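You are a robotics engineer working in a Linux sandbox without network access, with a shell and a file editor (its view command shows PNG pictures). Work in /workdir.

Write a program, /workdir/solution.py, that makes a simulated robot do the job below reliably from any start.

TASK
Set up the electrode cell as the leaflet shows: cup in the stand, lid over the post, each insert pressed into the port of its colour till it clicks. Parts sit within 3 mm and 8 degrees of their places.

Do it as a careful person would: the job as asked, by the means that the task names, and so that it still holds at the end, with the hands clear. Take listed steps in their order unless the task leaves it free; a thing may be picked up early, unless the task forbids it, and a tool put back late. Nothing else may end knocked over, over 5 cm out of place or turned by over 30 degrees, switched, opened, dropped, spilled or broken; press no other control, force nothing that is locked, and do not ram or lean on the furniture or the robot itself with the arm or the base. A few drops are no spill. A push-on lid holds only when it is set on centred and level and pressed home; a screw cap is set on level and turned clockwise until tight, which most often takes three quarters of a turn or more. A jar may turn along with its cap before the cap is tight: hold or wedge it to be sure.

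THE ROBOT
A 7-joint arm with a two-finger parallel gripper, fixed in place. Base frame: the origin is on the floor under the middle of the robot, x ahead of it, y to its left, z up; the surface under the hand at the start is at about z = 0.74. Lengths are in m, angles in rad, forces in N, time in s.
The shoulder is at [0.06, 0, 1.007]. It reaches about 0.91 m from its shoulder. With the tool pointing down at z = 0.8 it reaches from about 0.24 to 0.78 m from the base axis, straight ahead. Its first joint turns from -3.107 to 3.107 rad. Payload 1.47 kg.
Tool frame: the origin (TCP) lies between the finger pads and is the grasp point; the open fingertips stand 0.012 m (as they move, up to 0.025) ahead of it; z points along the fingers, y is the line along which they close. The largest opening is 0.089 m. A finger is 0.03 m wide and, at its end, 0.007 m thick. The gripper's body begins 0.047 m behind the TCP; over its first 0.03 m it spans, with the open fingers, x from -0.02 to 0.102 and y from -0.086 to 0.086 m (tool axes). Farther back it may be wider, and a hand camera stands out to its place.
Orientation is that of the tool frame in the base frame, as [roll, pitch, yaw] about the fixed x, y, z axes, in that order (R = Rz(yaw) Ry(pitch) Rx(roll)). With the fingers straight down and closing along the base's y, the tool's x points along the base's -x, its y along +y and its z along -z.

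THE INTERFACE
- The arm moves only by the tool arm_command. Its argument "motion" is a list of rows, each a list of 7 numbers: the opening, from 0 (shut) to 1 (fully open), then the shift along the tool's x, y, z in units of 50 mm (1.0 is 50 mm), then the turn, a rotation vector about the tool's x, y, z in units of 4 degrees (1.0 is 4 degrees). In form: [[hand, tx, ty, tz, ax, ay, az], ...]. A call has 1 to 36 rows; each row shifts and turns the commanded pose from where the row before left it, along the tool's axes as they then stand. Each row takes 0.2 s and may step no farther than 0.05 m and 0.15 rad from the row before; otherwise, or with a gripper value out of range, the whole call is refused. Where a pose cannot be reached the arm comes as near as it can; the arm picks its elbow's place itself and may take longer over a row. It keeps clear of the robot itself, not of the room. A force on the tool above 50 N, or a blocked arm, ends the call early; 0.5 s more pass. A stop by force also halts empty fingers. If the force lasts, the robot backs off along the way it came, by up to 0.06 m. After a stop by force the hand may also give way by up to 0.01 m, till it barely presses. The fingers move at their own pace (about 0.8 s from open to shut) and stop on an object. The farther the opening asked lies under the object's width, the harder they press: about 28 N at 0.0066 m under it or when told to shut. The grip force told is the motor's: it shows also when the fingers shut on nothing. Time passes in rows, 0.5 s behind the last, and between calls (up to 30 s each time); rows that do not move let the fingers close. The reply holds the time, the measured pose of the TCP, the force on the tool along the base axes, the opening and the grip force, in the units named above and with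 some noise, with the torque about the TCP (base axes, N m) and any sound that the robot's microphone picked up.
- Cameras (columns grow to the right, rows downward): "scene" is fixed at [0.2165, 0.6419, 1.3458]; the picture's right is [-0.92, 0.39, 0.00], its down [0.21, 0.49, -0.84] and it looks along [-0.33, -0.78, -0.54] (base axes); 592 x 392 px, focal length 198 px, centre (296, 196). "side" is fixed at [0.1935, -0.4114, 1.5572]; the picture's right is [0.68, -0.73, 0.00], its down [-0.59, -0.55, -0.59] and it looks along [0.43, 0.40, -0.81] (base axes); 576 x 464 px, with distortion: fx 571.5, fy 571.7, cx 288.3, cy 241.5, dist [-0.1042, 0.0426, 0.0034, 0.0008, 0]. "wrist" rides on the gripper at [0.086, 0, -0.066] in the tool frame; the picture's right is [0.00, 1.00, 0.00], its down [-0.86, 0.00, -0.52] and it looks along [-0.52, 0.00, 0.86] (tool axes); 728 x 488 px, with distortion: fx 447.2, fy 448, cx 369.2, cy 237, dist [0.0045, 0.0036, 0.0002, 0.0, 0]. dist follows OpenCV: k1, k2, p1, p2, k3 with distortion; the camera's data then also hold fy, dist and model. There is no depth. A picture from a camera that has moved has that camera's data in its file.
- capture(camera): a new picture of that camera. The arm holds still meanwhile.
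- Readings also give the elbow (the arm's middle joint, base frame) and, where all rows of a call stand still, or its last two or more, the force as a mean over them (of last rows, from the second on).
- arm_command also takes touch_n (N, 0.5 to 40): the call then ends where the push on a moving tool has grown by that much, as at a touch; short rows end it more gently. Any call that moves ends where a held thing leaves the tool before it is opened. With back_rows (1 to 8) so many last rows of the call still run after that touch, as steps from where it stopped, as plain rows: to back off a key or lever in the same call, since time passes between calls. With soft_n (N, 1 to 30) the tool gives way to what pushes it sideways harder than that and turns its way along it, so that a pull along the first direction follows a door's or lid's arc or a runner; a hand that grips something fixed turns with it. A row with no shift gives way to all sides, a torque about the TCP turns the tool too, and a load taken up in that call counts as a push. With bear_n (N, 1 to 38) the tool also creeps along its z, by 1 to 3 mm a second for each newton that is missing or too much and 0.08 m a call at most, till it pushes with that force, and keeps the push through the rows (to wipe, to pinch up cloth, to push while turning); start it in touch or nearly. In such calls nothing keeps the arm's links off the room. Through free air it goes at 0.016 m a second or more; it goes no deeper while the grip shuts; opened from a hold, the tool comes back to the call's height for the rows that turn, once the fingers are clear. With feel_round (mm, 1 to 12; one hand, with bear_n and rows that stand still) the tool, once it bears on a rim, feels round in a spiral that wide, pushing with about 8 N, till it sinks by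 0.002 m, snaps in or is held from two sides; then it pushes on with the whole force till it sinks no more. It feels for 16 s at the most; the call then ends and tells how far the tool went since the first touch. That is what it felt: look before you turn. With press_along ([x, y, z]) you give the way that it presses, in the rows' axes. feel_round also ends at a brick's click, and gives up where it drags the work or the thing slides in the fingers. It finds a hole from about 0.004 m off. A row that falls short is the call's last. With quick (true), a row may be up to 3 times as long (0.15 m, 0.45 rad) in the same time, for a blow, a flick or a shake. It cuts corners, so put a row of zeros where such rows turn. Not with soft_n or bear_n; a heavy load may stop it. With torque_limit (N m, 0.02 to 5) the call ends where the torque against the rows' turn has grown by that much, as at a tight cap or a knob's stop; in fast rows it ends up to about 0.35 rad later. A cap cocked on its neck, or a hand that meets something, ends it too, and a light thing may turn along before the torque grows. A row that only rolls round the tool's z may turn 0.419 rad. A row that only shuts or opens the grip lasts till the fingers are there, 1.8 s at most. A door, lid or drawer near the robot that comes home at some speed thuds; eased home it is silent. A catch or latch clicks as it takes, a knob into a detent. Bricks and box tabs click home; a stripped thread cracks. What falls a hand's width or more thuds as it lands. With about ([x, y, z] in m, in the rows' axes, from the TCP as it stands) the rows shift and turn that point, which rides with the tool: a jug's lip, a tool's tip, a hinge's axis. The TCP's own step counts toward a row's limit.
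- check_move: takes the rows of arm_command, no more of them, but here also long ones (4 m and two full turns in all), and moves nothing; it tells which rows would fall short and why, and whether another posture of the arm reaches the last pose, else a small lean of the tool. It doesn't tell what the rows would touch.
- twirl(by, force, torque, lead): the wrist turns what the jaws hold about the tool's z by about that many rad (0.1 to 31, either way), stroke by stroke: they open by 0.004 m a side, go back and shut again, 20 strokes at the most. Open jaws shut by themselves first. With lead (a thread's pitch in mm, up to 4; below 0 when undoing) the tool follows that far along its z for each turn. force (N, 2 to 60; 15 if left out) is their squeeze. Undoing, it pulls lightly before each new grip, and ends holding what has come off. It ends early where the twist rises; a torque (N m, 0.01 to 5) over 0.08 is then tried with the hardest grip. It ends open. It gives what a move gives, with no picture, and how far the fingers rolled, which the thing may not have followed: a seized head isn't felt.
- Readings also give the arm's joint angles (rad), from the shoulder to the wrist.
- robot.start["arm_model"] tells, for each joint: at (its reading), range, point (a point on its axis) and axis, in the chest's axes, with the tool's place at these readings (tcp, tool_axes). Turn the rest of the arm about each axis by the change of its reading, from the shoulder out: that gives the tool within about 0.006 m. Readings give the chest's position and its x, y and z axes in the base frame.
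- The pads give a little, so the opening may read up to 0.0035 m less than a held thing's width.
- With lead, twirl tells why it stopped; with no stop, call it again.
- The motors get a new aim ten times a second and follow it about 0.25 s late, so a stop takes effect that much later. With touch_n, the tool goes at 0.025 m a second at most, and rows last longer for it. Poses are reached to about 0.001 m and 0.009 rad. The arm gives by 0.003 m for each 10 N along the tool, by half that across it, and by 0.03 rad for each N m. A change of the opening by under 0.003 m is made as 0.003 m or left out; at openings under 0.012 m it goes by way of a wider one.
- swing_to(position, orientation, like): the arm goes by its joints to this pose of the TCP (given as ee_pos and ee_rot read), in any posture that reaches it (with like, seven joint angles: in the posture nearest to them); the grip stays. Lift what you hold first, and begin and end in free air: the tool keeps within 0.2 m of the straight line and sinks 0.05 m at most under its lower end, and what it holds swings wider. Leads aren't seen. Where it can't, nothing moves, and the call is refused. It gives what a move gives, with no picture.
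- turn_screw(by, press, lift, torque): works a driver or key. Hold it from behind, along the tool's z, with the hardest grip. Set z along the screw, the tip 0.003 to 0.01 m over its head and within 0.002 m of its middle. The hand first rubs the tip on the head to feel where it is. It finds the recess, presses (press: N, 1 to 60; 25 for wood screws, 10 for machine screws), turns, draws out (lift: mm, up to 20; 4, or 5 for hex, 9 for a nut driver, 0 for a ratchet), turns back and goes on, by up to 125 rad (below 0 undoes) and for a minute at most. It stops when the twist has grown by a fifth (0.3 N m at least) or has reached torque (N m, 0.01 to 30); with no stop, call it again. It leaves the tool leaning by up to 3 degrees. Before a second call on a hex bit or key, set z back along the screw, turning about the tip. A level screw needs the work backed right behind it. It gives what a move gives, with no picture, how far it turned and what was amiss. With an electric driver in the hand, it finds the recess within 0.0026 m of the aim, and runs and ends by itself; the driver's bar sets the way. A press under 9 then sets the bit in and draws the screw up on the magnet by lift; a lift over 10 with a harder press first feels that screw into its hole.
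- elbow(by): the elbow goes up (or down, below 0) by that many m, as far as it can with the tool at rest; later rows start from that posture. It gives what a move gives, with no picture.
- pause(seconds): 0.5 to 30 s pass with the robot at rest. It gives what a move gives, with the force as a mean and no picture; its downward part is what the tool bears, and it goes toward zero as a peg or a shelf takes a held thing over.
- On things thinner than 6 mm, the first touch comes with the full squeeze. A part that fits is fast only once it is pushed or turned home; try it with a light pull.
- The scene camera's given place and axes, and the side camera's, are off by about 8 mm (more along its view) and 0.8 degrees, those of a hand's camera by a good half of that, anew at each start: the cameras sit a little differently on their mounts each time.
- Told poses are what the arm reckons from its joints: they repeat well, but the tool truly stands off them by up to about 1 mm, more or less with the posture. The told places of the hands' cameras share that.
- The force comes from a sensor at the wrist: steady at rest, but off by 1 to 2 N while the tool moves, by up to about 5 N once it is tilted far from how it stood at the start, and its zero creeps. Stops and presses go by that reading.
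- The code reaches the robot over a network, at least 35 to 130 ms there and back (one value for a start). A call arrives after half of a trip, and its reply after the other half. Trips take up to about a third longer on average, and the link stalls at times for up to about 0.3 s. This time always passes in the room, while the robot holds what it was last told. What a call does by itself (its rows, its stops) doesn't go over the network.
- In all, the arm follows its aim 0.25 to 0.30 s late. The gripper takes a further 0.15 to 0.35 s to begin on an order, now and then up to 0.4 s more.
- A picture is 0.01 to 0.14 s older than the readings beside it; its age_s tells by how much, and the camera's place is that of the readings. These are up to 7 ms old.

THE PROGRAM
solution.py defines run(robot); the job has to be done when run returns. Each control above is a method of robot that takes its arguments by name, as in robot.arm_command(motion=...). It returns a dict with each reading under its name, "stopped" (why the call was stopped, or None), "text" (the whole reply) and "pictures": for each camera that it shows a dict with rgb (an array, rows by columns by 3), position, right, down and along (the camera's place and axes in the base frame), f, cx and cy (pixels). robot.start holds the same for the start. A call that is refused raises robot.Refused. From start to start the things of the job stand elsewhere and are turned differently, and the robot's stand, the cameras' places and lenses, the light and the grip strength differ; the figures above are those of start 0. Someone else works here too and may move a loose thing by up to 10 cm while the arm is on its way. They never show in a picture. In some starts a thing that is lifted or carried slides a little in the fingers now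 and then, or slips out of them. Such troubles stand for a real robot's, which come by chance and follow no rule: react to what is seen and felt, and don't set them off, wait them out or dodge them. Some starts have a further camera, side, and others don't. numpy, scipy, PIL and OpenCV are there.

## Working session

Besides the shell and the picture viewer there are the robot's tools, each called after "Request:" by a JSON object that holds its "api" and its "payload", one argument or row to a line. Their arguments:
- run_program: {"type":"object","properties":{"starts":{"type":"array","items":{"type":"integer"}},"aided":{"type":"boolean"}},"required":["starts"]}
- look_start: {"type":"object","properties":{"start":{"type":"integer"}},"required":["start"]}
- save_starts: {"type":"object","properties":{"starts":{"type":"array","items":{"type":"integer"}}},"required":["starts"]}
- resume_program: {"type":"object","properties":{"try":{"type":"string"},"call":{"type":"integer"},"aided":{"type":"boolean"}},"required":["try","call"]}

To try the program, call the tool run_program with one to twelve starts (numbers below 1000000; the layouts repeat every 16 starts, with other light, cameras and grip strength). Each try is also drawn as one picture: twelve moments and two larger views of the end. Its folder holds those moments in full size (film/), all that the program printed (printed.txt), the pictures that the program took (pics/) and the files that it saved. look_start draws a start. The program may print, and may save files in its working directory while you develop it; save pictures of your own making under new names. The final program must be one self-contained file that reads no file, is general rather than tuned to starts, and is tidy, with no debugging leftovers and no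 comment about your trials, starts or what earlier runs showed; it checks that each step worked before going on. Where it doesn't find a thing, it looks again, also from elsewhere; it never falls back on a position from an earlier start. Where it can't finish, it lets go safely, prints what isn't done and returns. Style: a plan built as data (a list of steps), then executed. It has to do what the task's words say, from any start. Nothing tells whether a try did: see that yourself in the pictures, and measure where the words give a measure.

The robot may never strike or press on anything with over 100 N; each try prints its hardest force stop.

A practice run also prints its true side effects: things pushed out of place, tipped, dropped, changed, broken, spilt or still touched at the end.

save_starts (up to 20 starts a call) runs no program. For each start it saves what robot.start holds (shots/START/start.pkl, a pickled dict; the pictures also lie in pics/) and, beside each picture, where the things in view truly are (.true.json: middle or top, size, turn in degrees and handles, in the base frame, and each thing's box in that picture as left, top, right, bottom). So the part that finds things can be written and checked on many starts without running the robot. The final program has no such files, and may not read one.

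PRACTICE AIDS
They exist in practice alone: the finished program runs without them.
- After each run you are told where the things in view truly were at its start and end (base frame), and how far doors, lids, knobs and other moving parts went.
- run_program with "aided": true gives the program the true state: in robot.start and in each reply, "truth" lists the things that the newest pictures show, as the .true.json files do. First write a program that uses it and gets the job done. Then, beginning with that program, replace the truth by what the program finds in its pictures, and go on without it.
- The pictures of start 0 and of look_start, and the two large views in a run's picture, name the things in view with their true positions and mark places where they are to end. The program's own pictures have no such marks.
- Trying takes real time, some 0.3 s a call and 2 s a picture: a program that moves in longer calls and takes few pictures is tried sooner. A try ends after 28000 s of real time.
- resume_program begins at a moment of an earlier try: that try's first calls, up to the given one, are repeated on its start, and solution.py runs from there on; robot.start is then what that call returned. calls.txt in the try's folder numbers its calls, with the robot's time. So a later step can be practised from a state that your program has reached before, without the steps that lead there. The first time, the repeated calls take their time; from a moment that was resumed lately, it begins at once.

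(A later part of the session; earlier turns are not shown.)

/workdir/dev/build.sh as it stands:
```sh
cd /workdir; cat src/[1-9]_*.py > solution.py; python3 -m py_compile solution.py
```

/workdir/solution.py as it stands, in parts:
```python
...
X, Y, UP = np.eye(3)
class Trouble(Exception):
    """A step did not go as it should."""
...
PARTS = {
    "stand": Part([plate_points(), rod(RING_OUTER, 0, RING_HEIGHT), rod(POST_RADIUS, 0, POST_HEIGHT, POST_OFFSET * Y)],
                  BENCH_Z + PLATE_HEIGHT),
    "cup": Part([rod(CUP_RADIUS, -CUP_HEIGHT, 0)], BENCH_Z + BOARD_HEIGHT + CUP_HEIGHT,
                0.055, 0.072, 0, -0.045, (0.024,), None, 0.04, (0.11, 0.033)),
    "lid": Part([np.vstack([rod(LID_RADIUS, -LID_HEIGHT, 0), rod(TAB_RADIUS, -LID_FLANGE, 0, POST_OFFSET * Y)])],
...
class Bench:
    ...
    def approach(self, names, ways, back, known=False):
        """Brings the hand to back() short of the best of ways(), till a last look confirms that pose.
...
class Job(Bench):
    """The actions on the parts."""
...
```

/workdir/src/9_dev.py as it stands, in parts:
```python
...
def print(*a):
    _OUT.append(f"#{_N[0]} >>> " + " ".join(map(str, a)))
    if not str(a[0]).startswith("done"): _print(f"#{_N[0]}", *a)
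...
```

Request:
{"api": "run_program", "payload": {
  "starts": [300,301,302,303,304,305,306,307,308,309,310,311]
}}

```text
start 300: the program ran to its end; ended at 605 s after 396 calls; force stops 0; side effects: none; picture: runs/021_start300/film.png
truly, at the start (base frame, m): cell stand middle [0.739, 0.089, 0.797], turned -82.0 degrees; glass cell cup middle [0.718, 0.329, 0.783], turned 86.0 degrees; cell lid middle [0.724, 0.227, 0.757], turned -125.0 degrees; port stopper middle [0.704, -0.178, 0.816], turned -82.0 degrees; gas inlet tube middle [0.699, -0.142, 0.803], turned -82.0 degrees; counter electrode middle [0.693, -0.106, 0.812], turned -82.0 degrees; reference electrode middle [0.688, -0.071, 0.819], turned -82.0 degrees; working electrode middle [0.683, -0.035, 0.827], turned -82.0 degrees; electrode holder middle [0.693, -0.106, 0.778], turned -82.0 degrees
truly, at the end (base frame, m): cell stand middle [0.739, 0.089, 0.797], turned -82.0 degrees; glass cell cup middle [0.734, 0.088, 0.797], turned 79.0 degrees; cell lid middle [0.746, 0.09, 0.834], turned -83.0 degrees; port stopper middle [0.718, 0.087, 0.844], turned -71.0 degrees; gas inlet tube middle [0.73, 0.073, 0.832], turned -59.0 degrees; counter electrode middle [0.727, 0.103, 0.841], turned -117.0 degrees; reference electrode middle [0.747, 0.081, 0.848], turned 130.0 degrees; working electrode middle [0.745, 0.099, 0.855], turned -37.0 degrees; electrode holder middle [0.675, -0.094, 0.778], turned -82.0 degrees; cell leaflet middle [0.972, 0.114, 0.873], turned -88.0 degrees; cell parts board middle [0.749, 0.313, 0.744], turned -104.0 degrees
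done: parts found and camera calibrated
done: cup in the stand
done: lid over the post
done: black insert in its port
done: black insert clicked home
done: yellow insert in its port
done: yellow insert clicked home
red insert in its port: the hand was stopped on its way: stopped in row 6: the held thing left the tool; the commanded pose is now the measured one
done: red insert in its port
done: red insert clicked home
done: blue insert in its port
done: blue insert clicked home
done: green insert in its port
done: green insert clicked home
done: hand clear and cell checked

start 301: the program ran to its end; ended at 535 s after 324 calls; force stops 0; side effects: none; picture: runs/021_start301/film.png
truly, at the start (base frame, m): cell stand middle [0.531, 0.015, 0.797], turned -108.0 degrees; glass cell cup middle [0.623, 0.297, 0.78], turned 116.0 degrees; cell lid middle [0.557, 0.197, 0.757], turned 28.0 degrees; port stopper middle [0.567, -0.327, 0.816], turned -73.0 degrees; gas inlet tube middle [0.556, -0.292, 0.803], turned -73.0 degrees; counter electrode middle [0.545, -0.258, 0.812], turned -73.0 degrees; reference electrode middle [0.535, -0.224, 0.819], turned -73.0 degrees; working electrode middle [0.524, -0.189, 0.827], turned -73.0 degrees; electrode holder middle [0.545, -0.258, 0.778], turned -73.0 degrees; cell leaflet middle [0.789, -0.003, 0.873], turned -82.0 degrees
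truly, at the end (base frame, m): cell stand middle [0.531, 0.015, 0.797], turned -108.0 degrees; glass cell cup middle [0.526, 0.016, 0.797], turned 120.0 degrees; cell lid middle [0.538, 0.012, 0.834], turned -106.0 degrees; port stopper middle [0.511, 0.019, 0.844], turned -75.0 degrees; gas inlet tube middle [0.517, 0.002, 0.832], turned -87.0 degrees; counter electrode middle [0.525, 0.031, 0.841], turned -88.0 degrees; reference electrode middle [0.535, 0.003, 0.848], turned 30.0 degrees; working electrode middle [0.54, 0.02, 0.855], turned -13.0 degrees; cell leaflet middle [0.789, -0.003, 0.873], turned -82.0 degrees; cell parts board middle [0.535, 0.217, 0.744], turned -100.0 degrees; electrode holder middle [0.544, -0.258, 0.778], turned -73.0 degrees
done: parts found and camera calibrated
done: cup in the stand
lid over the post: the hand was stopped on its way: stopped in row 5: the held thing left the tool; the commanded pose is now the measured one
done: lid over the post
done: black insert in its port
done: black insert clicked home
done: yellow insert in its port
done: yellow insert clicked home
done: red insert in its port
done: red insert clicked home
done: blue insert in its port
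done: blue insert clicked home
done: green insert in its port
done: green insert clicked home
done: hand clear and cell checked

start 302: the program ran to its end; ended at 577 s after 347 calls; force stops 0; side effects: none; picture: runs/021_start302/film.png
truly, at the start (base frame, m): cell stand middle [0.691, 0.036, 0.797], turned -144.0 degrees; glass cell cup middle [0.779, 0.202, 0.781], turned -5.0 degrees; cell lid middle [0.646, 0.194, 0.755], turned -171.0 degrees; port stopper middle [0.699, -0.259, 0.816], turned -105.0 degrees; gas inlet tube middle [0.708, -0.224, 0.803], turned -105.0 degrees; counter electrode middle [0.718, -0.189, 0.812], turned -105.0 degrees; reference electrode middle [0.727, -0.155, 0.819], turned -105.0 degrees; working electrode middle [0.737, -0.12, 0.827], turned -105.0 degrees
truly, at the end (base frame, m): cell stand middle [0.691, 0.036, 0.797], turned -144.0 degrees; glass cell cup middle [0.688, 0.04, 0.797], turned -33.0 degrees; cell lid middle [0.695, 0.029, 0.834], turned -142.0 degrees; port stopper middle [0.678, 0.051, 0.844], turned -98.0 degrees; gas inlet tube middle [0.673, 0.034, 0.832], turned -80.0 degrees; counter electrode middle [0.696, 0.052, 0.841], turned -127.0 degrees; reference electrode middle [0.688, 0.024, 0.848], turned -82.0 degrees; working electrode middle [0.702, 0.035, 0.855], turned -23.0 degrees; electrode holder middle [0.717, -0.189, 0.778], turned -105.0 degrees; cell parts board middle [0.716, 0.24, 0.744], turned -96.0 degrees; cell leaflet middle [0.962, 0.109, 0.873], turned -92.0 degrees
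done: parts found and camera calibrated
done: cup in the stand
done: lid over the post
done: black insert in its port
done: black insert clicked home
done: yellow insert in its port
done: yellow insert clicked home
done: red insert in its port
done: red insert clicked home
done: blue insert in its port
done: blue insert clicked home
done: green insert in its port
done: green insert clicked home
done: hand clear and cell checked

start 303: the program ran to its end; ended at 542 s after 342 calls; force stops 0; side effects: none; picture: runs/021_start303/film.png
truly, at the start (base frame, m): cell stand middle [0.651, 0.041, 0.797], turned -2.0 degrees; glass cell cup middle [0.659, 0.327, 0.783], turned 14.0 degrees; cell lid middle [0.654, 0.231, 0.757], turned 165.0 degrees; port stopper middle [0.66, -0.281, 0.816], turned -84.0 degrees; gas inlet tube middle [0.656, -0.245, 0.803], turned -84.0 degrees; counter electrode middle [0.652, -0.209, 0.812], turned -84.0 degrees; reference electrode middle [0.649, -0.173, 0.819], turned -84.0 degrees; working electrode middle [0.645, -0.137, 0.827], turned -84.0 degrees; cell parts board middle [0.674, 0.275, 0.744], turned -106.0 degrees
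truly, at the end (base frame, m): cell stand middle [0.651, 0.041, 0.797], turned -2.0 degrees; glass cell cup middle [0.651, 0.035, 0.797], turned -49.0 degrees; cell lid middle [0.651, 0.048, 0.834], turned -4.0 degrees; port stopper middle [0.649, 0.02, 0.844], turned -82.0 degrees; gas inlet tube middle [0.665, 0.029, 0.832], turned 33.0 degrees; counter electrode middle [0.636, 0.031, 0.841], turned -179.0 degrees; reference electrode middle [0.661, 0.047, 0.848], turned -58.0 degrees; working electrode middle [0.642, 0.048, 0.855], turned 152.0 degrees; cell leaflet middle [0.892, 0.071, 0.873], turned -95.0 degrees; electrode holder middle [0.652, -0.209, 0.778], turned -84.0 degrees; cell parts board middle [0.674, 0.275, 0.744], turned -106.0 degrees
done: parts found and camera calibrated
done: cup in the stand
lid over the post: the hand was stopped on its way: stopped in row 7: the held thing left the tool; the commanded pose is now the measured one
done: lid over the post
done: black insert in its port
done: black insert clicked home
done: yellow insert in its port
done: yellow insert clicked home
done: red insert in its port
done: red insert clicked home
done: blue insert in its port
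done: blue insert clicked home
done: green insert in its port
done: green insert clicked home
done: hand clear and cell checked

start 304: the program ran to its end; ended at 514 s after 321 calls; force stops 0; side effects: none; picture: runs/021_start304/film.png
truly, at the start (base frame, m): cell stand middle [0.562, -0.027, 0.797], turned 176.0 degrees; glass cell cup middle [0.573, 0.269, 0.783], turned 103.0 degrees; cell lid middle [0.598, 0.128, 0.757], turned -105.0 degrees; port stopper middle [0.583, -0.34, 0.816], turned -98.0 degrees; gas inlet tube middle [0.588, -0.304, 0.803], turned -98.0 degrees; counter electrode middle [0.593, -0.269, 0.812], turned -98.0 degrees; reference electrode middle [0.598, -0.233, 0.819], turned -98.0 degrees; working electrode middle [0.602, -0.197, 0.827], turned -98.0 degrees; electrode holder middle [0.593, -0.269, 0.778], turned -98.0 degrees
truly, at the end (base frame, m): cell stand middle [0.562, -0.027, 0.797], turned 176.0 degrees; glass cell cup middle [0.563, -0.022, 0.797], turned 165.0 degrees; cell lid middle [0.562, -0.035, 0.834], turned 177.0 degrees; port stopper middle [0.563, -0.007, 0.844], turned -101.0 degrees; gas inlet tube middle [0.548, -0.017, 0.832], turned -100.0 degrees; counter electrode middle [0.577, -0.018, 0.841], turned -100.0 degrees; reference electrode middle [0.553, -0.034, 0.848], turned -70.0 degrees; working electrode middle [0.571, -0.035, 0.855], turned -39.0 degrees; cell leaflet middle [0.808, 0.031, 0.873], turned -90.0 degrees; electrode holder middle [0.593, -0.269, 0.778], turned -98.0 degrees; cell parts board middle [0.61, 0.219, 0.744], turned -79.0 degrees
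done: parts found and camera calibrated
done: cup in the stand
done: lid over the post
done: black insert in its port
done: black insert clicked home
done: yellow insert in its port
done: yellow insert clicked home
done: red insert in its port
done: red insert clicked home
done: blue insert in its port
done: blue insert clicked home
done: green insert in its port
done: green insert clicked home
done: hand clear and cell checked

start 305: the program ran to its end; ended at 515 s after 326 calls; force stops 0; side effects: none; picture: runs/021_start305/film.png
truly, at the start (base frame, m): cell stand middle [0.611, 0.097, 0.797], turned -114.0 degrees; glass cell cup middle [0.516, 0.414, 0.781], turned -31.0 degrees; cell lid middle [0.521, 0.249, 0.757], turned -29.0 degrees; port stopper middle [0.579, -0.233, 0.816], turned -96.0 degrees; gas inlet tube middle [0.583, -0.197, 0.803], turned -96.0 degrees; counter electrode middle [0.587, -0.162, 0.812], turned -96.0 degrees; reference electrode middle [0.591, -0.126, 0.819], turned -96.0 degrees; working electrode middle [0.595, -0.09, 0.827], turned -96.0 degrees; cell parts board middle [0.544, 0.31, 0.744], turned -73.0 degrees; electrode holder middle [0.587, -0.162, 0.778], turned -96.0 degrees; cell leaflet middle [0.816, 0.146, 0.873], turned -89.0 degrees
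truly, at the end (base frame, m): cell stand middle [0.611, 0.097, 0.797], turned -114.0 degrees; glass cell cup middle [0.606, 0.098, 0.797], turned -44.0 degrees; cell lid middle [0.617, 0.093, 0.834], turned -112.0 degrees; port stopper middle [0.591, 0.104, 0.844], turned -90.0 degrees; gas inlet tube middle [0.595, 0.086, 0.832], turned -90.0 degrees; counter electrode middle [0.606, 0.114, 0.841], turned -103.0 degrees; reference electrode middle [0.613, 0.085, 0.848], turned 2.0 degrees; working electrode middle [0.62, 0.102, 0.855], turned -41.0 degrees; cell leaflet middle [0.816, 0.146, 0.873], turned -89.0 degrees; cell parts board middle [0.544, 0.31, 0.744], turned -73.0 degrees; electrode holder middle [0.586, -0.162, 0.778], turned -96.0 degrees
done: parts found and camera calibrated
done: cup in the stand
done: lid over the post
done: black insert in its port
done: black insert clicked home
done: yellow insert in its port
done: yellow insert clicked home
done: red insert in its port
done: red insert clicked home
done: blue insert in its port
done: blue insert clicked home
done: green insert in its port
done: green insert clicked home
done: hand clear and cell checked

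start 306: the program ran to its end; ended at 527 s after 324 calls; force stops 0; side effects: none; picture: runs/021_start306/film.png
truly, at the start (base frame, m): cell stand middle [0.561, 0.141, 0.797], turned 9.0 degrees; glass cell cup middle [0.585, 0.444, 0.783], turned 18.0 degrees; cell lid middle [0.618, 0.287, 0.757], turned -86.0 degrees; port stopper middle [0.568, -0.184, 0.816], turned -75.0 degrees; gas inlet tube middle [0.559, -0.149, 0.803], turned -75.0 degrees; counter electrode middle [0.55, -0.115, 0.812], turned -75.0 degrees; reference electrode middle [0.541, -0.08, 0.819], turned -75.0 degrees; working electrode middle [0.532, -0.045, 0.827], turned -75.0 degrees; electrode holder middle [0.55, -0.115, 0.778], turned -75.0 degrees
truly, at the end (base frame, m): cell stand middle [0.561, 0.141, 0.797], turned 9.0 degrees; glass cell cup middle [0.561, 0.136, 0.797], turned 74.0 degrees; cell lid middle [0.559, 0.149, 0.834], turned 7.0 degrees; port stopper middle [0.563, 0.121, 0.844], turned -81.0 degrees; gas inlet tube middle [0.576, 0.133, 0.832], turned -68.0 degrees; counter electrode middle [0.547, 0.13, 0.841], turned -159.0 degrees; reference electrode middle [0.568, 0.15, 0.848], turned -53.0 degrees; working electrode middle [0.55, 0.147, 0.855], turned 172.0 degrees; electrode holder middle [0.55, -0.114, 0.778], turned -75.0 degrees; cell leaflet middle [0.817, 0.213, 0.873], turned -97.0 degrees; cell parts board middle [0.56, 0.359, 0.744], turned -88.0 degrees
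done: parts found and camera calibrated
done: cup in the stand
done: lid over the post
done: black insert in its port
done: black insert clicked home
done: yellow insert in its port
done: yellow insert clicked home
done: red insert in its port
done: red insert clicked home
done: blue insert in its port
done: blue insert clicked home
done: green insert in its port
done: green insert clicked home
done: hand clear and cell checked

start 307: the program ran to its end; ended at 574 s after 359 calls; force stops 0; side effects: none; picture: runs/021_start307/film.png
truly, at the start (base frame, m): cell stand middle [0.707, -0.06, 0.797], turned 36.0 degrees; glass cell cup middle [0.707, 0.201, 0.783], turned -11.0 degrees; cell lid middle [0.6, 0.236, 0.755], turned 72.0 degrees; port stopper middle [0.645, -0.363, 0.816], turned -82.0 degrees; gas inlet tube middle [0.64, -0.328, 0.803], turned -82.0 degrees; counter electrode middle [0.635, -0.292, 0.812], turned -82.0 degrees; reference electrode middle [0.63, -0.256, 0.819], turned -82.0 degrees; working electrode middle [0.625, -0.221, 0.827], turned -82.0 degrees; cell parts board middle [0.659, 0.17, 0.744], turned -96.0 degrees; cell leaflet middle [0.912, -0.002, 0.873], turned -90.0 degrees
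truly, at the end (base frame, m): cell stand middle [0.707, -0.06, 0.797], turned 36.0 degrees; glass cell cup middle [0.71, -0.065, 0.797], turned -57.0 degrees; cell lid middle [0.702, -0.055, 0.834], turned 34.0 degrees; port stopper middle [0.718, -0.078, 0.844], turned -93.0 degrees; gas inlet tube middle [0.724, -0.061, 0.832], turned 73.0 degrees; counter electrode middle [0.699, -0.077, 0.841], turned -124.0 degrees; reference electrode middle [0.709, -0.05, 0.848], turned -91.0 degrees; working electrode middle [0.694, -0.06, 0.855], turned 57.0 degrees; cell leaflet middle [0.912, -0.002, 0.873], turned -90.0 degrees; electrode holder middle [0.635, -0.292, 0.778], turned -82.0 degrees; cell parts board middle [0.659, 0.17, 0.744], turned -96.0 degrees
done: parts found and camera calibrated
cup in the stand: the hand was stopped on its way: stopped in row 8: the held thing left the tool; the commanded pose is now the measured one
done: cup in the stand
done: lid over the post
done: black insert in its port
done: black insert clicked home
done: yellow insert in its port
done: yellow insert clicked home
done: red insert in its port
done: red insert clicked home
done: blue insert in its port
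done: blue insert clicked home
done: green insert in its port
done: green insert clicked home
done: hand clear and cell checked

start 308: the program ran to its end; ended at 583 s after 362 calls; force stops 0; side effects: none; picture: runs/021_start308/film.png
truly, at the start (base frame, m): cell stand middle [0.719, 0.06, 0.797], turned -117.0 degrees; glass cell cup middle [0.643, 0.311, 0.783], turned -131.0 degrees; cell lid middle [0.635, 0.205, 0.757], turned 100.0 degrees; port stopper middle [0.619, -0.276, 0.816], turned -102.0 degrees; gas inlet tube middle [0.627, -0.24, 0.803], turned -102.0 degrees; counter electrode middle [0.634, -0.205, 0.812], turned -102.0 degrees; reference electrode middle [0.642, -0.17, 0.819], turned -102.0 degrees; working electrode middle [0.65, -0.135, 0.826], turned -102.0 degrees; cell parts board middle [0.659, 0.272, 0.744], turned -89.0 degrees
truly, at the end (base frame, m): cell stand middle [0.72, 0.06, 0.797], turned -117.0 degrees; glass cell cup middle [0.715, 0.061, 0.797], turned -129.0 degrees; cell lid middle [0.725, 0.056, 0.834], turned -115.0 degrees; port stopper middle [0.7, 0.068, 0.844], turned -94.0 degrees; gas inlet tube middle [0.703, 0.05, 0.832], turned -69.0 degrees; counter electrode middle [0.716, 0.077, 0.841], turned -111.0 degrees; reference electrode middle [0.722, 0.048, 0.848], turned -173.0 degrees; working electrode middle [0.729, 0.064, 0.855], turned -39.0 degrees; cell leaflet middle [0.92, 0.039, 0.873], turned -92.0 degrees; cell parts board middle [0.659, 0.272, 0.744], turned -89.0 degrees; electrode holder middle [0.635, -0.206, 0.778], turned -102.0 degrees
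done: parts found and camera calibrated
done: cup in the stand
done: lid over the post
done: black insert in its port
done: black insert clicked home
done: yellow insert in its port
done: yellow insert clicked home
done: red insert in its port
done: red insert clicked home
done: blue insert in its port
done: blue insert clicked home
done: green insert in its port
done: green insert clicked home
done: hand clear and cell checked

start 309: the program ran to its end; ended at 569 s after 352 calls; force stops 0; side effects: none; picture: runs/021_start309/film.png
truly, at the start (base frame, m): cell stand middle [0.68, -0.026, 0.797], turned -92.0 degrees; glass cell cup middle [0.68, 0.292, 0.78], turned 8.0 degrees; cell lid middle [0.65, 0.124, 0.757], turned 1.0 degrees; port stopper middle [0.689, -0.31, 0.816], turned -80.0 degrees; gas inlet tube middle [0.683, -0.274, 0.803], turned -80.0 degrees; counter electrode middle [0.676, -0.239, 0.812], turned -80.0 degrees; reference electrode middle [0.67, -0.203, 0.819], turned -80.0 degrees; working electrode middle [0.663, -0.168, 0.827], turned -80.0 degrees; electrode holder middle [0.676, -0.239, 0.778], turned -80.0 degrees
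truly, at the end (base frame, m): cell stand middle [0.68, -0.026, 0.797], turned -92.0 degrees; glass cell cup middle [0.674, -0.026, 0.797], turned 9.0 degrees; cell lid middle [0.687, -0.027, 0.834], turned -90.0 degrees; port stopper middle [0.659, -0.027, 0.844], turned -81.0 degrees; gas inlet tube middle [0.67, -0.041, 0.832], turned -77.0 degrees; counter electrode middle [0.67, -0.012, 0.841], turned -94.0 degrees; reference electrode middle [0.687, -0.036, 0.848], turned 24.0 degrees; working electrode middle [0.687, -0.018, 0.855], turned -20.0 degrees; cell leaflet middle [0.882, 0.09, 0.873], turned -90.0 degrees; electrode holder middle [0.676, -0.239, 0.778], turned -80.0 degrees; cell parts board middle [0.628, 0.194, 0.744], turned -77.0 degrees
done: parts found and camera calibrated
done: cup in the stand
done: lid over the post
done: black insert in its port
done: black insert clicked home
done: yellow insert in its port
done: yellow insert clicked home
done: red insert in its port
done: red insert clicked home
done: blue insert in its port
done: blue insert clicked home
done: green insert in its port
done: green insert clicked home
done: hand clear and cell checked

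start 310: the program ran to its end; ended at 523 s after 328 calls; force stops 0; side effects: none; picture: runs/021_start310/film.png
truly, at the start (base frame, m): cell stand middle [0.616, 0.096, 0.797], turned -156.0 degrees; glass cell cup middle [0.621, 0.368, 0.783], turned 9.0 degrees; cell lid middle [0.61, 0.249, 0.757], turned -93.0 degrees; port stopper middle [0.651, -0.232, 0.816], turned -98.0 degrees; gas inlet tube middle [0.656, -0.196, 0.803], turned -98.0 degrees; counter electrode middle [0.661, -0.161, 0.812], turned -98.0 degrees; reference electrode middle [0.666, -0.125, 0.819], turned -98.0 degrees; working electrode middle [0.672, -0.09, 0.827], turned -98.0 degrees; cell parts board middle [0.612, 0.291, 0.744], turned -93.0 degrees
truly, at the end (base frame, m): cell stand middle [0.616, 0.096, 0.797], turned -156.0 degrees; glass cell cup middle [0.613, 0.101, 0.797], turned -52.0 degrees; cell lid middle [0.618, 0.089, 0.834], turned -155.0 degrees; port stopper middle [0.606, 0.114, 0.844], turned -105.0 degrees; gas inlet tube middle [0.598, 0.098, 0.832], turned -133.0 degrees; counter electrode middle [0.624, 0.111, 0.841], turned 32.0 degrees; reference electrode middle [0.61, 0.085, 0.848], turned 153.0 degrees; working electrode middle [0.627, 0.093, 0.855], turned -43.0 degrees; cell leaflet middle [0.839, 0.207, 0.873], turned -95.0 degrees; cell parts board middle [0.612, 0.291, 0.744], turned -93.0 degrees; electrode holder middle [0.661, -0.161, 0.778], turned -98.0 degrees
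done: parts found and camera calibrated
done: cup in the stand
done: lid over the post
done: black insert in its port
done: black insert clicked home
done: yellow insert in its port
done: yellow insert clicked home
done: red insert in its port
done: red insert clicked home
done: blue insert in its port
done: blue insert clicked home
done: green insert in its port
done: green insert clicked home
done: hand clear and cell checked

start 311: the program ran to its end; ended at 509 s after 321 calls; force stops 0; side effects: none; picture: runs/021_start311/film.png
truly, at the start (base frame, m): cell stand middle [0.676, 0.168, 0.797], turned 76.0 degrees; glass cell cup middle [0.653, 0.424, 0.783], turned 60.0 degrees; cell lid middle [0.555, 0.398, 0.757], turned -17.0 degrees; port stopper middle [0.627, -0.152, 0.816], turned -80.0 degrees; gas inlet tube middle [0.621, -0.117, 0.803], turned -80.0 degrees; counter electrode middle [0.615, -0.081, 0.812], turned -80.0 degrees; reference electrode middle [0.609, -0.046, 0.819], turned -80.0 degrees; working electrode middle [0.602, -0.01, 0.827], turned -80.0 degrees; cell parts board middle [0.601, 0.385, 0.744], turned -96.0 degrees
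truly, at the end (base frame, m): cell stand middle [0.676, 0.168, 0.797], turned 76.0 degrees; glass cell cup middle [0.681, 0.166, 0.797], turned 42.0 degrees; cell lid middle [0.668, 0.169, 0.834], turned 74.0 degrees; port stopper middle [0.695, 0.161, 0.844], turned -81.0 degrees; gas inlet tube middle [0.689, 0.178, 0.832], turned 97.0 degrees; counter electrode middle [0.681, 0.15, 0.841], turned -101.0 degrees; reference electrode middle [0.671, 0.177, 0.848], turned -82.0 degrees; working electrode middle [0.666, 0.16, 0.855], turned 85.0 degrees; cell leaflet middle [0.875, 0.162, 0.873], turned -92.0 degrees; electrode holder middle [0.614, -0.081, 0.778], turned -80.0 degrees; cell parts board middle [0.601, 0.385, 0.744], turned -96.0 degrees
done: parts found and camera calibrated
done: cup in the stand
done: lid over the post
done: black insert in its port
done: black insert clicked home
done: yellow insert in its port
done: yellow insert clicked home
done: red insert in its port
done: red insert clicked home
done: blue insert in its port
done: blue insert clicked home
done: green insert in its port
done: green insert clicked home
done: hand clear and cell checked
```

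```bash
cd /workdir; cp solution.py old/solution_021.py; ls runs/021_start300 runs/021_start300/film | head -40; tail -5 runs/021_start300/printed.txt; grep -c "snap\|click" runs/021_start30*/calls.txt runs/021_start31*/calls.txt; head -5 runs/021_start300/calls.txt | cut -c1-200
```

```text
runs/021_start300:
calls.txt
film
film.png
pics
printed.txt
solution.py

runs/021_start300/film:
00_0s.png
01_28s.png
02_66s.png
03_91s.png
04_118s.png
05_151s.png
06_198s.png
07_247s.png
08_306s.png
09_379s.png
10_496s.png
11_605s.png
done: blue insert in its port
done: blue insert clicked home
done: green insert in its port
done: green insert clicked home
done: hand clear and cell checked
runs/021_start300/calls.txt:0
runs/021_start301/calls.txt:0
runs/021_start302/calls.txt:0
runs/021_start303/calls.txt:0
runs/021_start304/calls.txt:0
runs/021_start305/calls.txt:0
runs/021_start306/calls.txt:0
runs/021_start307/calls.txt:0
runs/021_start308/calls.txt:0
runs/021_start309/calls.txt:0
runs/021_start310/calls.txt:0
runs/021_start311/calls.txt:0
1 0.9 s elbow
2 7.6 s arm_command
3 8.8 s arm_command
4 8.8 s capture
5 11.2 s arm_command
```

View /workdir/runs/021_start300/film.png

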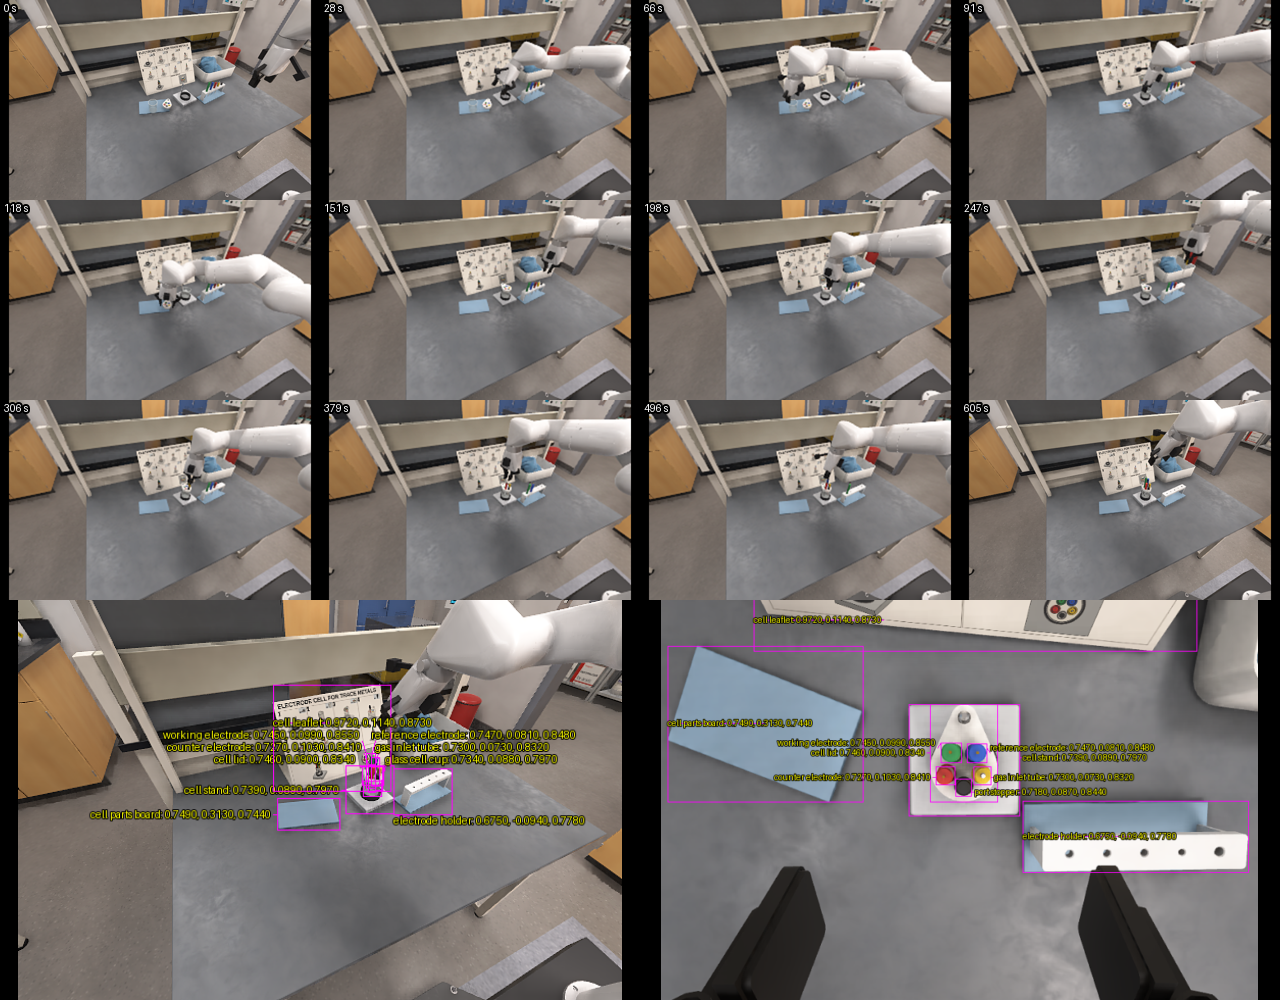

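```bash
cd /workdir; cat > /tmp/m21.py <<'E'
import numpy as np
# stand xy,turn | cup | lid xy,turn | black yellow red blue green  (true end lines of run 021)
T={300:(739,89,-82,734,88,746,90,-83,718,87,730,73,727,103,747,81,745,99),
301:(531,15,-108,526,16,538,12,-106,511,19,517,2,525,31,535,3,540,20),
302:(691,36,-144,688,40,695,29,-142,678,51,673,34,696,52,688,24,702,35),
303:(651,41,-2,651,35,651,48,-4,649,20,665,29,636,31,661,47,642,48),
304:(562,-27,176,563,-22,562,-35,177,563,-7,548,-17,577,-18,553,-34,571,-35),
305:(611,97,-114,606,98,617,93,-112,591,104,595,86,606,114,613,85,620,102),
306:(561,141,9,561,136,559,149,7,563,121,576,133,547,130,568,150,550,147),
307:(707,-60,36,710,-65,702,-55,34,718,-78,724,-61,699,-77,709,-50,694,-60),
308:(720,60,-117,715,61,725,56,-115,700,68,703,50,716,77,722,48,729,64),
309:(680,-26,-92,674,-26,687,-27,-90,659,-27,670,-41,670,-12,687,-36,687,-18),
310:(616,96,-156,613,101,618,89,-155,606,114,598,98,624,111,610,85,627,93),
311:(676,168,76,681,166,668,169,74,695,161,689,178,681,150,671,177,666,160)}
def R(d): a=np.radians(d); return np.array([[np.cos(a),-np.sin(a)],[np.sin(a),np.cos(a)]])
for k,t in T.items():
    t=np.array(t,float); c=t[:2]+R(t[2])@(0,-5); lid=t[5:7]-R(t[7])@(0,12.5)
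    ins=[np.linalg.norm(t[8+2*i:10+2*i]-lid-R(t[7]+a)@(15.5,0)) for i,a in enumerate((270,342,198,54,126))]
    print(k,'cup %.1f lid %.1f mm, %.0f deg; inserts off their ports'%(np.linalg.norm(t[3:5]-c),np.linalg.norm(lid-c),t[7]-t[2]),np.round(ins,1))
from PIL import Image, ImageDraw
W=Image.new('RGB',(4*400,3*268))
for i,k in enumerate(T):
    import glob
    p=sorted(glob.glob(f'runs/021_start{k}/pics/*wrist.png'))[-1]
    im=Image.open(p).convert('RGB').crop((214,100,514,301)).resize((400,268),Image.LANCZOS); ImageDraw.Draw(im).text((4,4),str(k),fill='yellow')
    W.paste(im,(i%4*400,i//4*268))
W.save('/tmp/a.png')
E
python3 /tmp/m21.py
```

```text
300 cup 0.3 lid 0.5 mm, -1 deg; inserts off their ports [0.5 0.7 0.5 0.2 0.1]
301 cup 0.6 lid 1.1 mm, 2 deg; inserts off their ports [0.7 0.7 0.4 0.6 0.9]
302 cup 0.1 lid 1.4 mm, 2 deg; inserts off their ports [0.2 0.5 0.3 0.7 0.5]
303 cup 1.0 lid 0.8 mm, -2 deg; inserts off their ports [0.1 0.9 1.2 1.  0.7]
304 cup 0.7 lid 0.6 mm, 1 deg; inserts off their ports [0.5 0.2 0.8 0.6 0.5]
305 cup 1.1 lid 1.7 mm, 2 deg; inserts off their ports [0.5 0.5 1.  0.8 0.7]
306 cup 0.8 lid 1.4 mm, -2 deg; inserts off their ports [0.6 0.7 0.5 0.2 0.9]
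307 cup 1.0 lid 1.6 mm, -2 deg; inserts off their ports [0.4 0.1 0.7 0.5 0.4]
308 cup 1.4 lid 2.1 mm, 2 deg; inserts off their ports [0.4 0.1 0.6 0.9 0.3]
309 cup 1.0 lid 1.3 mm, 2 deg; inserts off their ports [0.  0.8 0.4 0.1 0.1]
310 cup 1.1 lid 1.3 mm, 1 deg; inserts off their ports [0.4 0.8 0.1 0.3 0.7]
311 cup 0.8 lid 1.5 mm, -2 deg; inserts off their ports [0.3 0.5 0.4 0.9 0.6]
```

View /tmp/a.png

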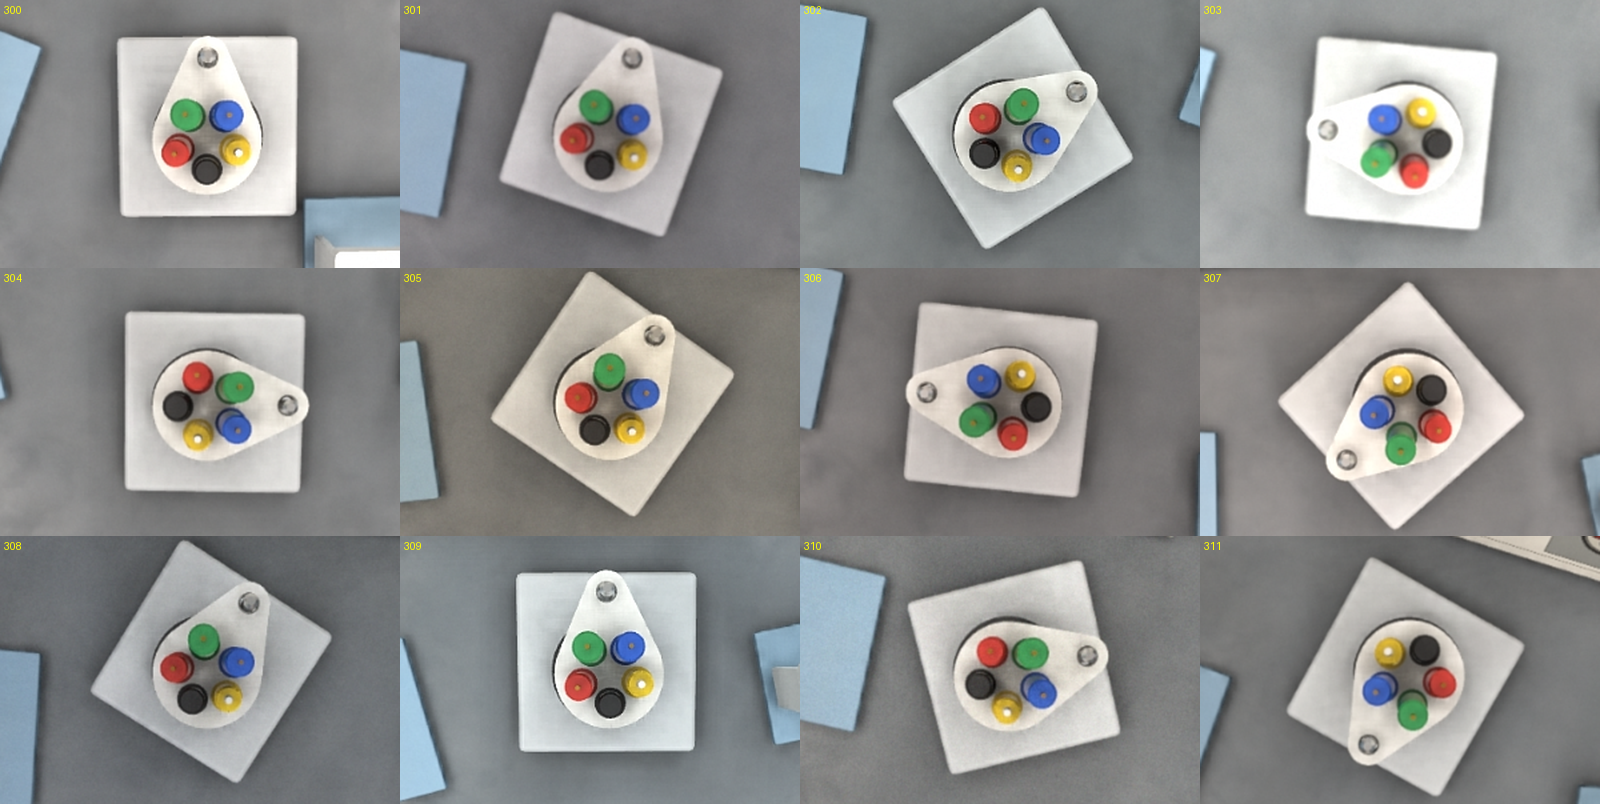

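```bash
cd /workdir; cat > dev/x_giveup.py <<'E'

_place = Job.place
def _dev_run(robot):
    x = robot.start["ee_pos"]
    import os
    try: n = int(open('/tmp/giveup_n').read())
    except Exception: n = int(_RNG.integers(3))
    try: open('/tmp/giveup_n', 'w').write(str(n + 1))
    except Exception: pass
    kind = ['cup', 'lid', 'yellow'][n % 3]
    _print('forced failure at', kind)
    def place(self, name):
        if name != kind: return _place(self, name)
        self.approach(['stand'], partial(self.ways_to_place, name), lambda: PARTS[name].hovers[0] * UP)
        raise Trouble('practice: does not go in')
    Job.place = place
    global TRIES
    TRIES = 2
    _run(robot)
E
echo 0 > /tmp/giveup_n; sh dev/build.sh; cat dev/x_giveup.py >> solution.py; python3 -m py_compile solution.py && echo ok
```

```text
ok
```

Request:
{"api": "run_program", "payload": {
  "starts": [302,304,306,310],
  "aided": true
}}

```text
start 302: the program ran to its end; ended at 282 s after 158 calls; force stops 0; side effects: none; picture: runs/022_start302/film.png
truly, at the start (base frame, m): cell stand middle [0.691, 0.036, 0.797], turned -144.0 degrees; glass cell cup middle [0.779, 0.202, 0.781], turned -5.0 degrees; cell lid middle [0.646, 0.194, 0.755], turned -171.0 degrees; port stopper middle [0.699, -0.259, 0.816], turned -105.0 degrees; gas inlet tube middle [0.708, -0.224, 0.803], turned -105.0 degrees; counter electrode middle [0.718, -0.189, 0.812], turned -105.0 degrees; reference electrode middle [0.727, -0.155, 0.819], turned -105.0 degrees; working electrode middle [0.737, -0.12, 0.827], turned -105.0 degrees
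truly, at the end (base frame, m): cell stand middle [0.691, 0.036, 0.797], turned -144.0 degrees; glass cell cup middle [0.687, 0.04, 0.797], turned -34.0 degrees; cell lid middle [0.694, 0.03, 0.834], turned -142.0 degrees; port stopper middle [0.677, 0.052, 0.844], turned -98.0 degrees; gas inlet tube middle [0.709, -0.224, 0.803], turned -105.0 degrees; counter electrode middle [0.718, -0.189, 0.812], turned -105.0 degrees; reference electrode middle [0.728, -0.155, 0.819], turned -105.0 degrees; working electrode middle [0.737, -0.12, 0.827], turned -105.0 degrees; electrode holder middle [0.718, -0.189, 0.778], turned -105.0 degrees; blue scrub top middle [0.947, -0.332, 0.788], its own corners (two of the hem, then the upper outer ends) [[0.853, -0.341, 0.747], [0.957, -0.313, 0.746], [0.866, -0.462, 0.756], [0.878, -0.273, 0.745]], the middle of its top edge [1.057, -0.365, 0.749], 12% lying open; laundry basket middle [0.955, -0.355, 0.785], turned -90.0 degrees; cell leaflet middle [0.962, 0.109, 0.873], turned -92.0 degrees
forced failure at yellow
#147 yellow insert in its port: practice: does not go in
#150 yellow insert in its port: practice: does not go in
#150 not done: yellow insert in its port; yellow insert clicked home; red insert in its port; red insert clicked home; blue insert in its port; blue insert clicked home; green insert in its port; green insert clicked home; hand clear and cell checked

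start 304: the program ran to its end; ended at 105 s after 60 calls; force stops 0; side effects: none; picture: runs/022_start304/film.png
truly, at the start (base frame, m): cell stand middle [0.562, -0.027, 0.797], turned 176.0 degrees; glass cell cup middle [0.573, 0.269, 0.783], turned 103.0 degrees; cell lid middle [0.598, 0.128, 0.757], turned -105.0 degrees; port stopper middle [0.583, -0.34, 0.816], turned -98.0 degrees; gas inlet tube middle [0.588, -0.304, 0.803], turned -98.0 degrees; counter electrode middle [0.593, -0.269, 0.812], turned -98.0 degrees; reference electrode middle [0.598, -0.233, 0.819], turned -98.0 degrees; working electrode middle [0.602, -0.197, 0.827], turned -98.0 degrees; electrode holder middle [0.593, -0.269, 0.778], turned -98.0 degrees
truly, at the end (base frame, m): cell stand middle [0.562, -0.027, 0.797], turned 176.0 degrees; glass cell cup middle [0.572, 0.269, 0.783], turned 163.0 degrees; cell lid middle [0.598, 0.128, 0.757], turned -105.0 degrees; port stopper middle [0.583, -0.34, 0.816], turned -98.0 degrees; gas inlet tube middle [0.588, -0.304, 0.803], turned -98.0 degrees; counter electrode middle [0.593, -0.269, 0.812], turned -98.0 degrees; reference electrode middle [0.598, -0.233, 0.819], turned -98.0 degrees; working electrode middle [0.602, -0.197, 0.827], turned -98.0 degrees; cell parts board middle [0.61, 0.218, 0.744], turned -79.0 degrees; cell leaflet middle [0.808, 0.031, 0.873], turned -90.0 degrees
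forced failure at cup
#50 cup in the stand: practice: does not go in
#53 cup in the stand: practice: does not go in
#53 not done: cup in the stand; lid over the post; black insert in its port; black insert clicked home; yellow insert in its port; yellow insert clicked home; red insert in its port; red insert clicked home; blue insert in its port; blue insert clicked home; green insert in its port; green insert clicked home; hand clear and cell checked

start 306: the program ran to its end; ended at 155 s after 88 calls; force stops 0; side effects: none; picture: runs/022_start306/film.png
truly, at the start (base frame, m): cell stand middle [0.561, 0.141, 0.797], turned 9.0 degrees; glass cell cup middle [0.585, 0.444, 0.783], turned 18.0 degrees; cell lid middle [0.618, 0.287, 0.757], turned -86.0 degrees; port stopper middle [0.568, -0.184, 0.816], turned -75.0 degrees; gas inlet tube middle [0.559, -0.149, 0.803], turned -75.0 degrees; counter electrode middle [0.55, -0.115, 0.812], turned -75.0 degrees; reference electrode middle [0.541, -0.08, 0.819], turned -75.0 degrees; working electrode middle [0.532, -0.045, 0.827], turned -75.0 degrees; electrode holder middle [0.55, -0.115, 0.778], turned -75.0 degrees
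truly, at the end (base frame, m): cell stand middle [0.561, 0.141, 0.797], turned 9.0 degrees; glass cell cup middle [0.562, 0.135, 0.797], turned 77.0 degrees; cell lid middle [0.618, 0.287, 0.757], turned -86.0 degrees; gas inlet tube middle [0.559, -0.149, 0.803], turned -75.0 degrees; counter electrode middle [0.55, -0.115, 0.812], turned -75.0 degrees; reference electrode middle [0.541, -0.08, 0.819], turned -75.0 degrees; working electrode middle [0.532, -0.045, 0.827], turned -75.0 degrees; cell parts board middle [0.56, 0.359, 0.744], turned -88.0 degrees; cell leaflet middle [0.817, 0.213, 0.873], turned -97.0 degrees; electrode holder middle [0.55, -0.115, 0.778], turned -75.0 degrees
forced failure at lid
#77 lid over the post: practice: does not go in
#80 lid over the post: practice: does not go in
#80 not done: lid over the post; black insert in its port; black insert clicked home; yellow insert in its port; yellow insert clicked home; red insert in its port; red insert clicked home; blue insert in its port; blue insert clicked home; green insert in its port; green insert clicked home; hand clear and cell checked

start 310: the program ran to its end; ended at 104 s after 60 calls; force stops 0; side effects: none; picture: runs/022_start310/film.png
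truly, at the start (base frame, m): cell stand middle [0.616, 0.096, 0.797], turned -156.0 degrees; glass cell cup middle [0.621, 0.368, 0.783], turned 9.0 degrees; cell lid middle [0.61, 0.249, 0.757], turned -93.0 degrees; port stopper middle [0.651, -0.232, 0.816], turned -98.0 degrees; gas inlet tube middle [0.656, -0.196, 0.803], turned -98.0 degrees; counter electrode middle [0.661, -0.161, 0.812], turned -98.0 degrees; reference electrode middle [0.666, -0.125, 0.819], turned -98.0 degrees; working electrode middle [0.672, -0.09, 0.827], turned -98.0 degrees; cell parts board middle [0.612, 0.291, 0.744], turned -93.0 degrees
truly, at the end (base frame, m): cell stand middle [0.616, 0.096, 0.797], turned -156.0 degrees; glass cell cup middle [0.62, 0.369, 0.783], turned -51.0 degrees; cell lid middle [0.61, 0.249, 0.757], turned -93.0 degrees; port stopper middle [0.651, -0.232, 0.816], turned -98.0 degrees; gas inlet tube middle [0.656, -0.196, 0.803], turned -98.0 degrees; counter electrode middle [0.661, -0.161, 0.812], turned -98.0 degrees; reference electrode middle [0.666, -0.125, 0.819], turned -98.0 degrees; working electrode middle [0.672, -0.09, 0.827], turned -98.0 degrees; cell parts board middle [0.612, 0.291, 0.744], turned -93.0 degrees; cell leaflet middle [0.839, 0.207, 0.873], turned -95.0 degrees
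forced failure at cup
#50 cup in the stand: practice: does not go in
#53 cup in the stand: practice: does not go in
#53 not done: cup in the stand; lid over the post; black insert in its port; black insert clicked home; yellow insert in its port; yellow insert clicked home; red insert in its port; red insert clicked home; blue insert in its port; blue insert clicked home; green insert in its port; green insert clicked home; hand clear and cell checked
```

```bash
cd /workdir; python3 dev/clean.py; cmp solution.py runs/021_start300/solution.py && echo "identical to the file of run 021"; grep -n "open(\|pickle\|truth\|note(\|import " solution.py; grep -n -i "#.*\(trial\|start [0-9]\|run \|earlier\|debug\|todo\)" solution.py; tail -32 solution.py
```

```text
unused ['run']
unused local cup_outline {'_eye'}
undefined []
1579 lines
identical to the file of run 021
6:import copy
7:import itertools
8:from collections import namedtuple
9:from contextlib import suppress
10:from functools import partial
12:import cv2
13:import numpy as np
14:from scipy.spatial.transform import Rotation
                self.let_go(part.opening, 0.05 * UP)
        arm.go(self.raised(arm.aim, ABOVE_ALL))


Step = namedtuple("Step", "goal action arguments")
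PLAN = [
    Step("parts found and camera calibrated", Job.get_bearings, ()),
    Step("cup in the stand", Job.put, ("cup",)),
    Step("lid over the post", Job.put, ("lid",)),
    *[step for colour in INSERTS for step in (Step(f"{colour} insert in its port", Job.put, (colour,)),
                                              Step(f"{colour} insert clicked home", Job.press_home, (colour,)))],
    Step("hand clear and cell checked", Job.withdraw, ()),
]
TRIES = 8


def run(robot):
    job = Job(robot)
    for number, step in enumerate(PLAN):
        for _ in range(TRIES):
            try:
                step.action(job, *step.arguments)
                print(f"done: {step.goal}")
                break
            except Trouble as trouble:
                print(f"{step.goal}: {trouble}")
                job.regroup(trouble)
        else:
            print("not done: " + "; ".join(left.goal for left in PLAN[number:]))
            with suppress(Trouble):
                job.give_up()
            return
```

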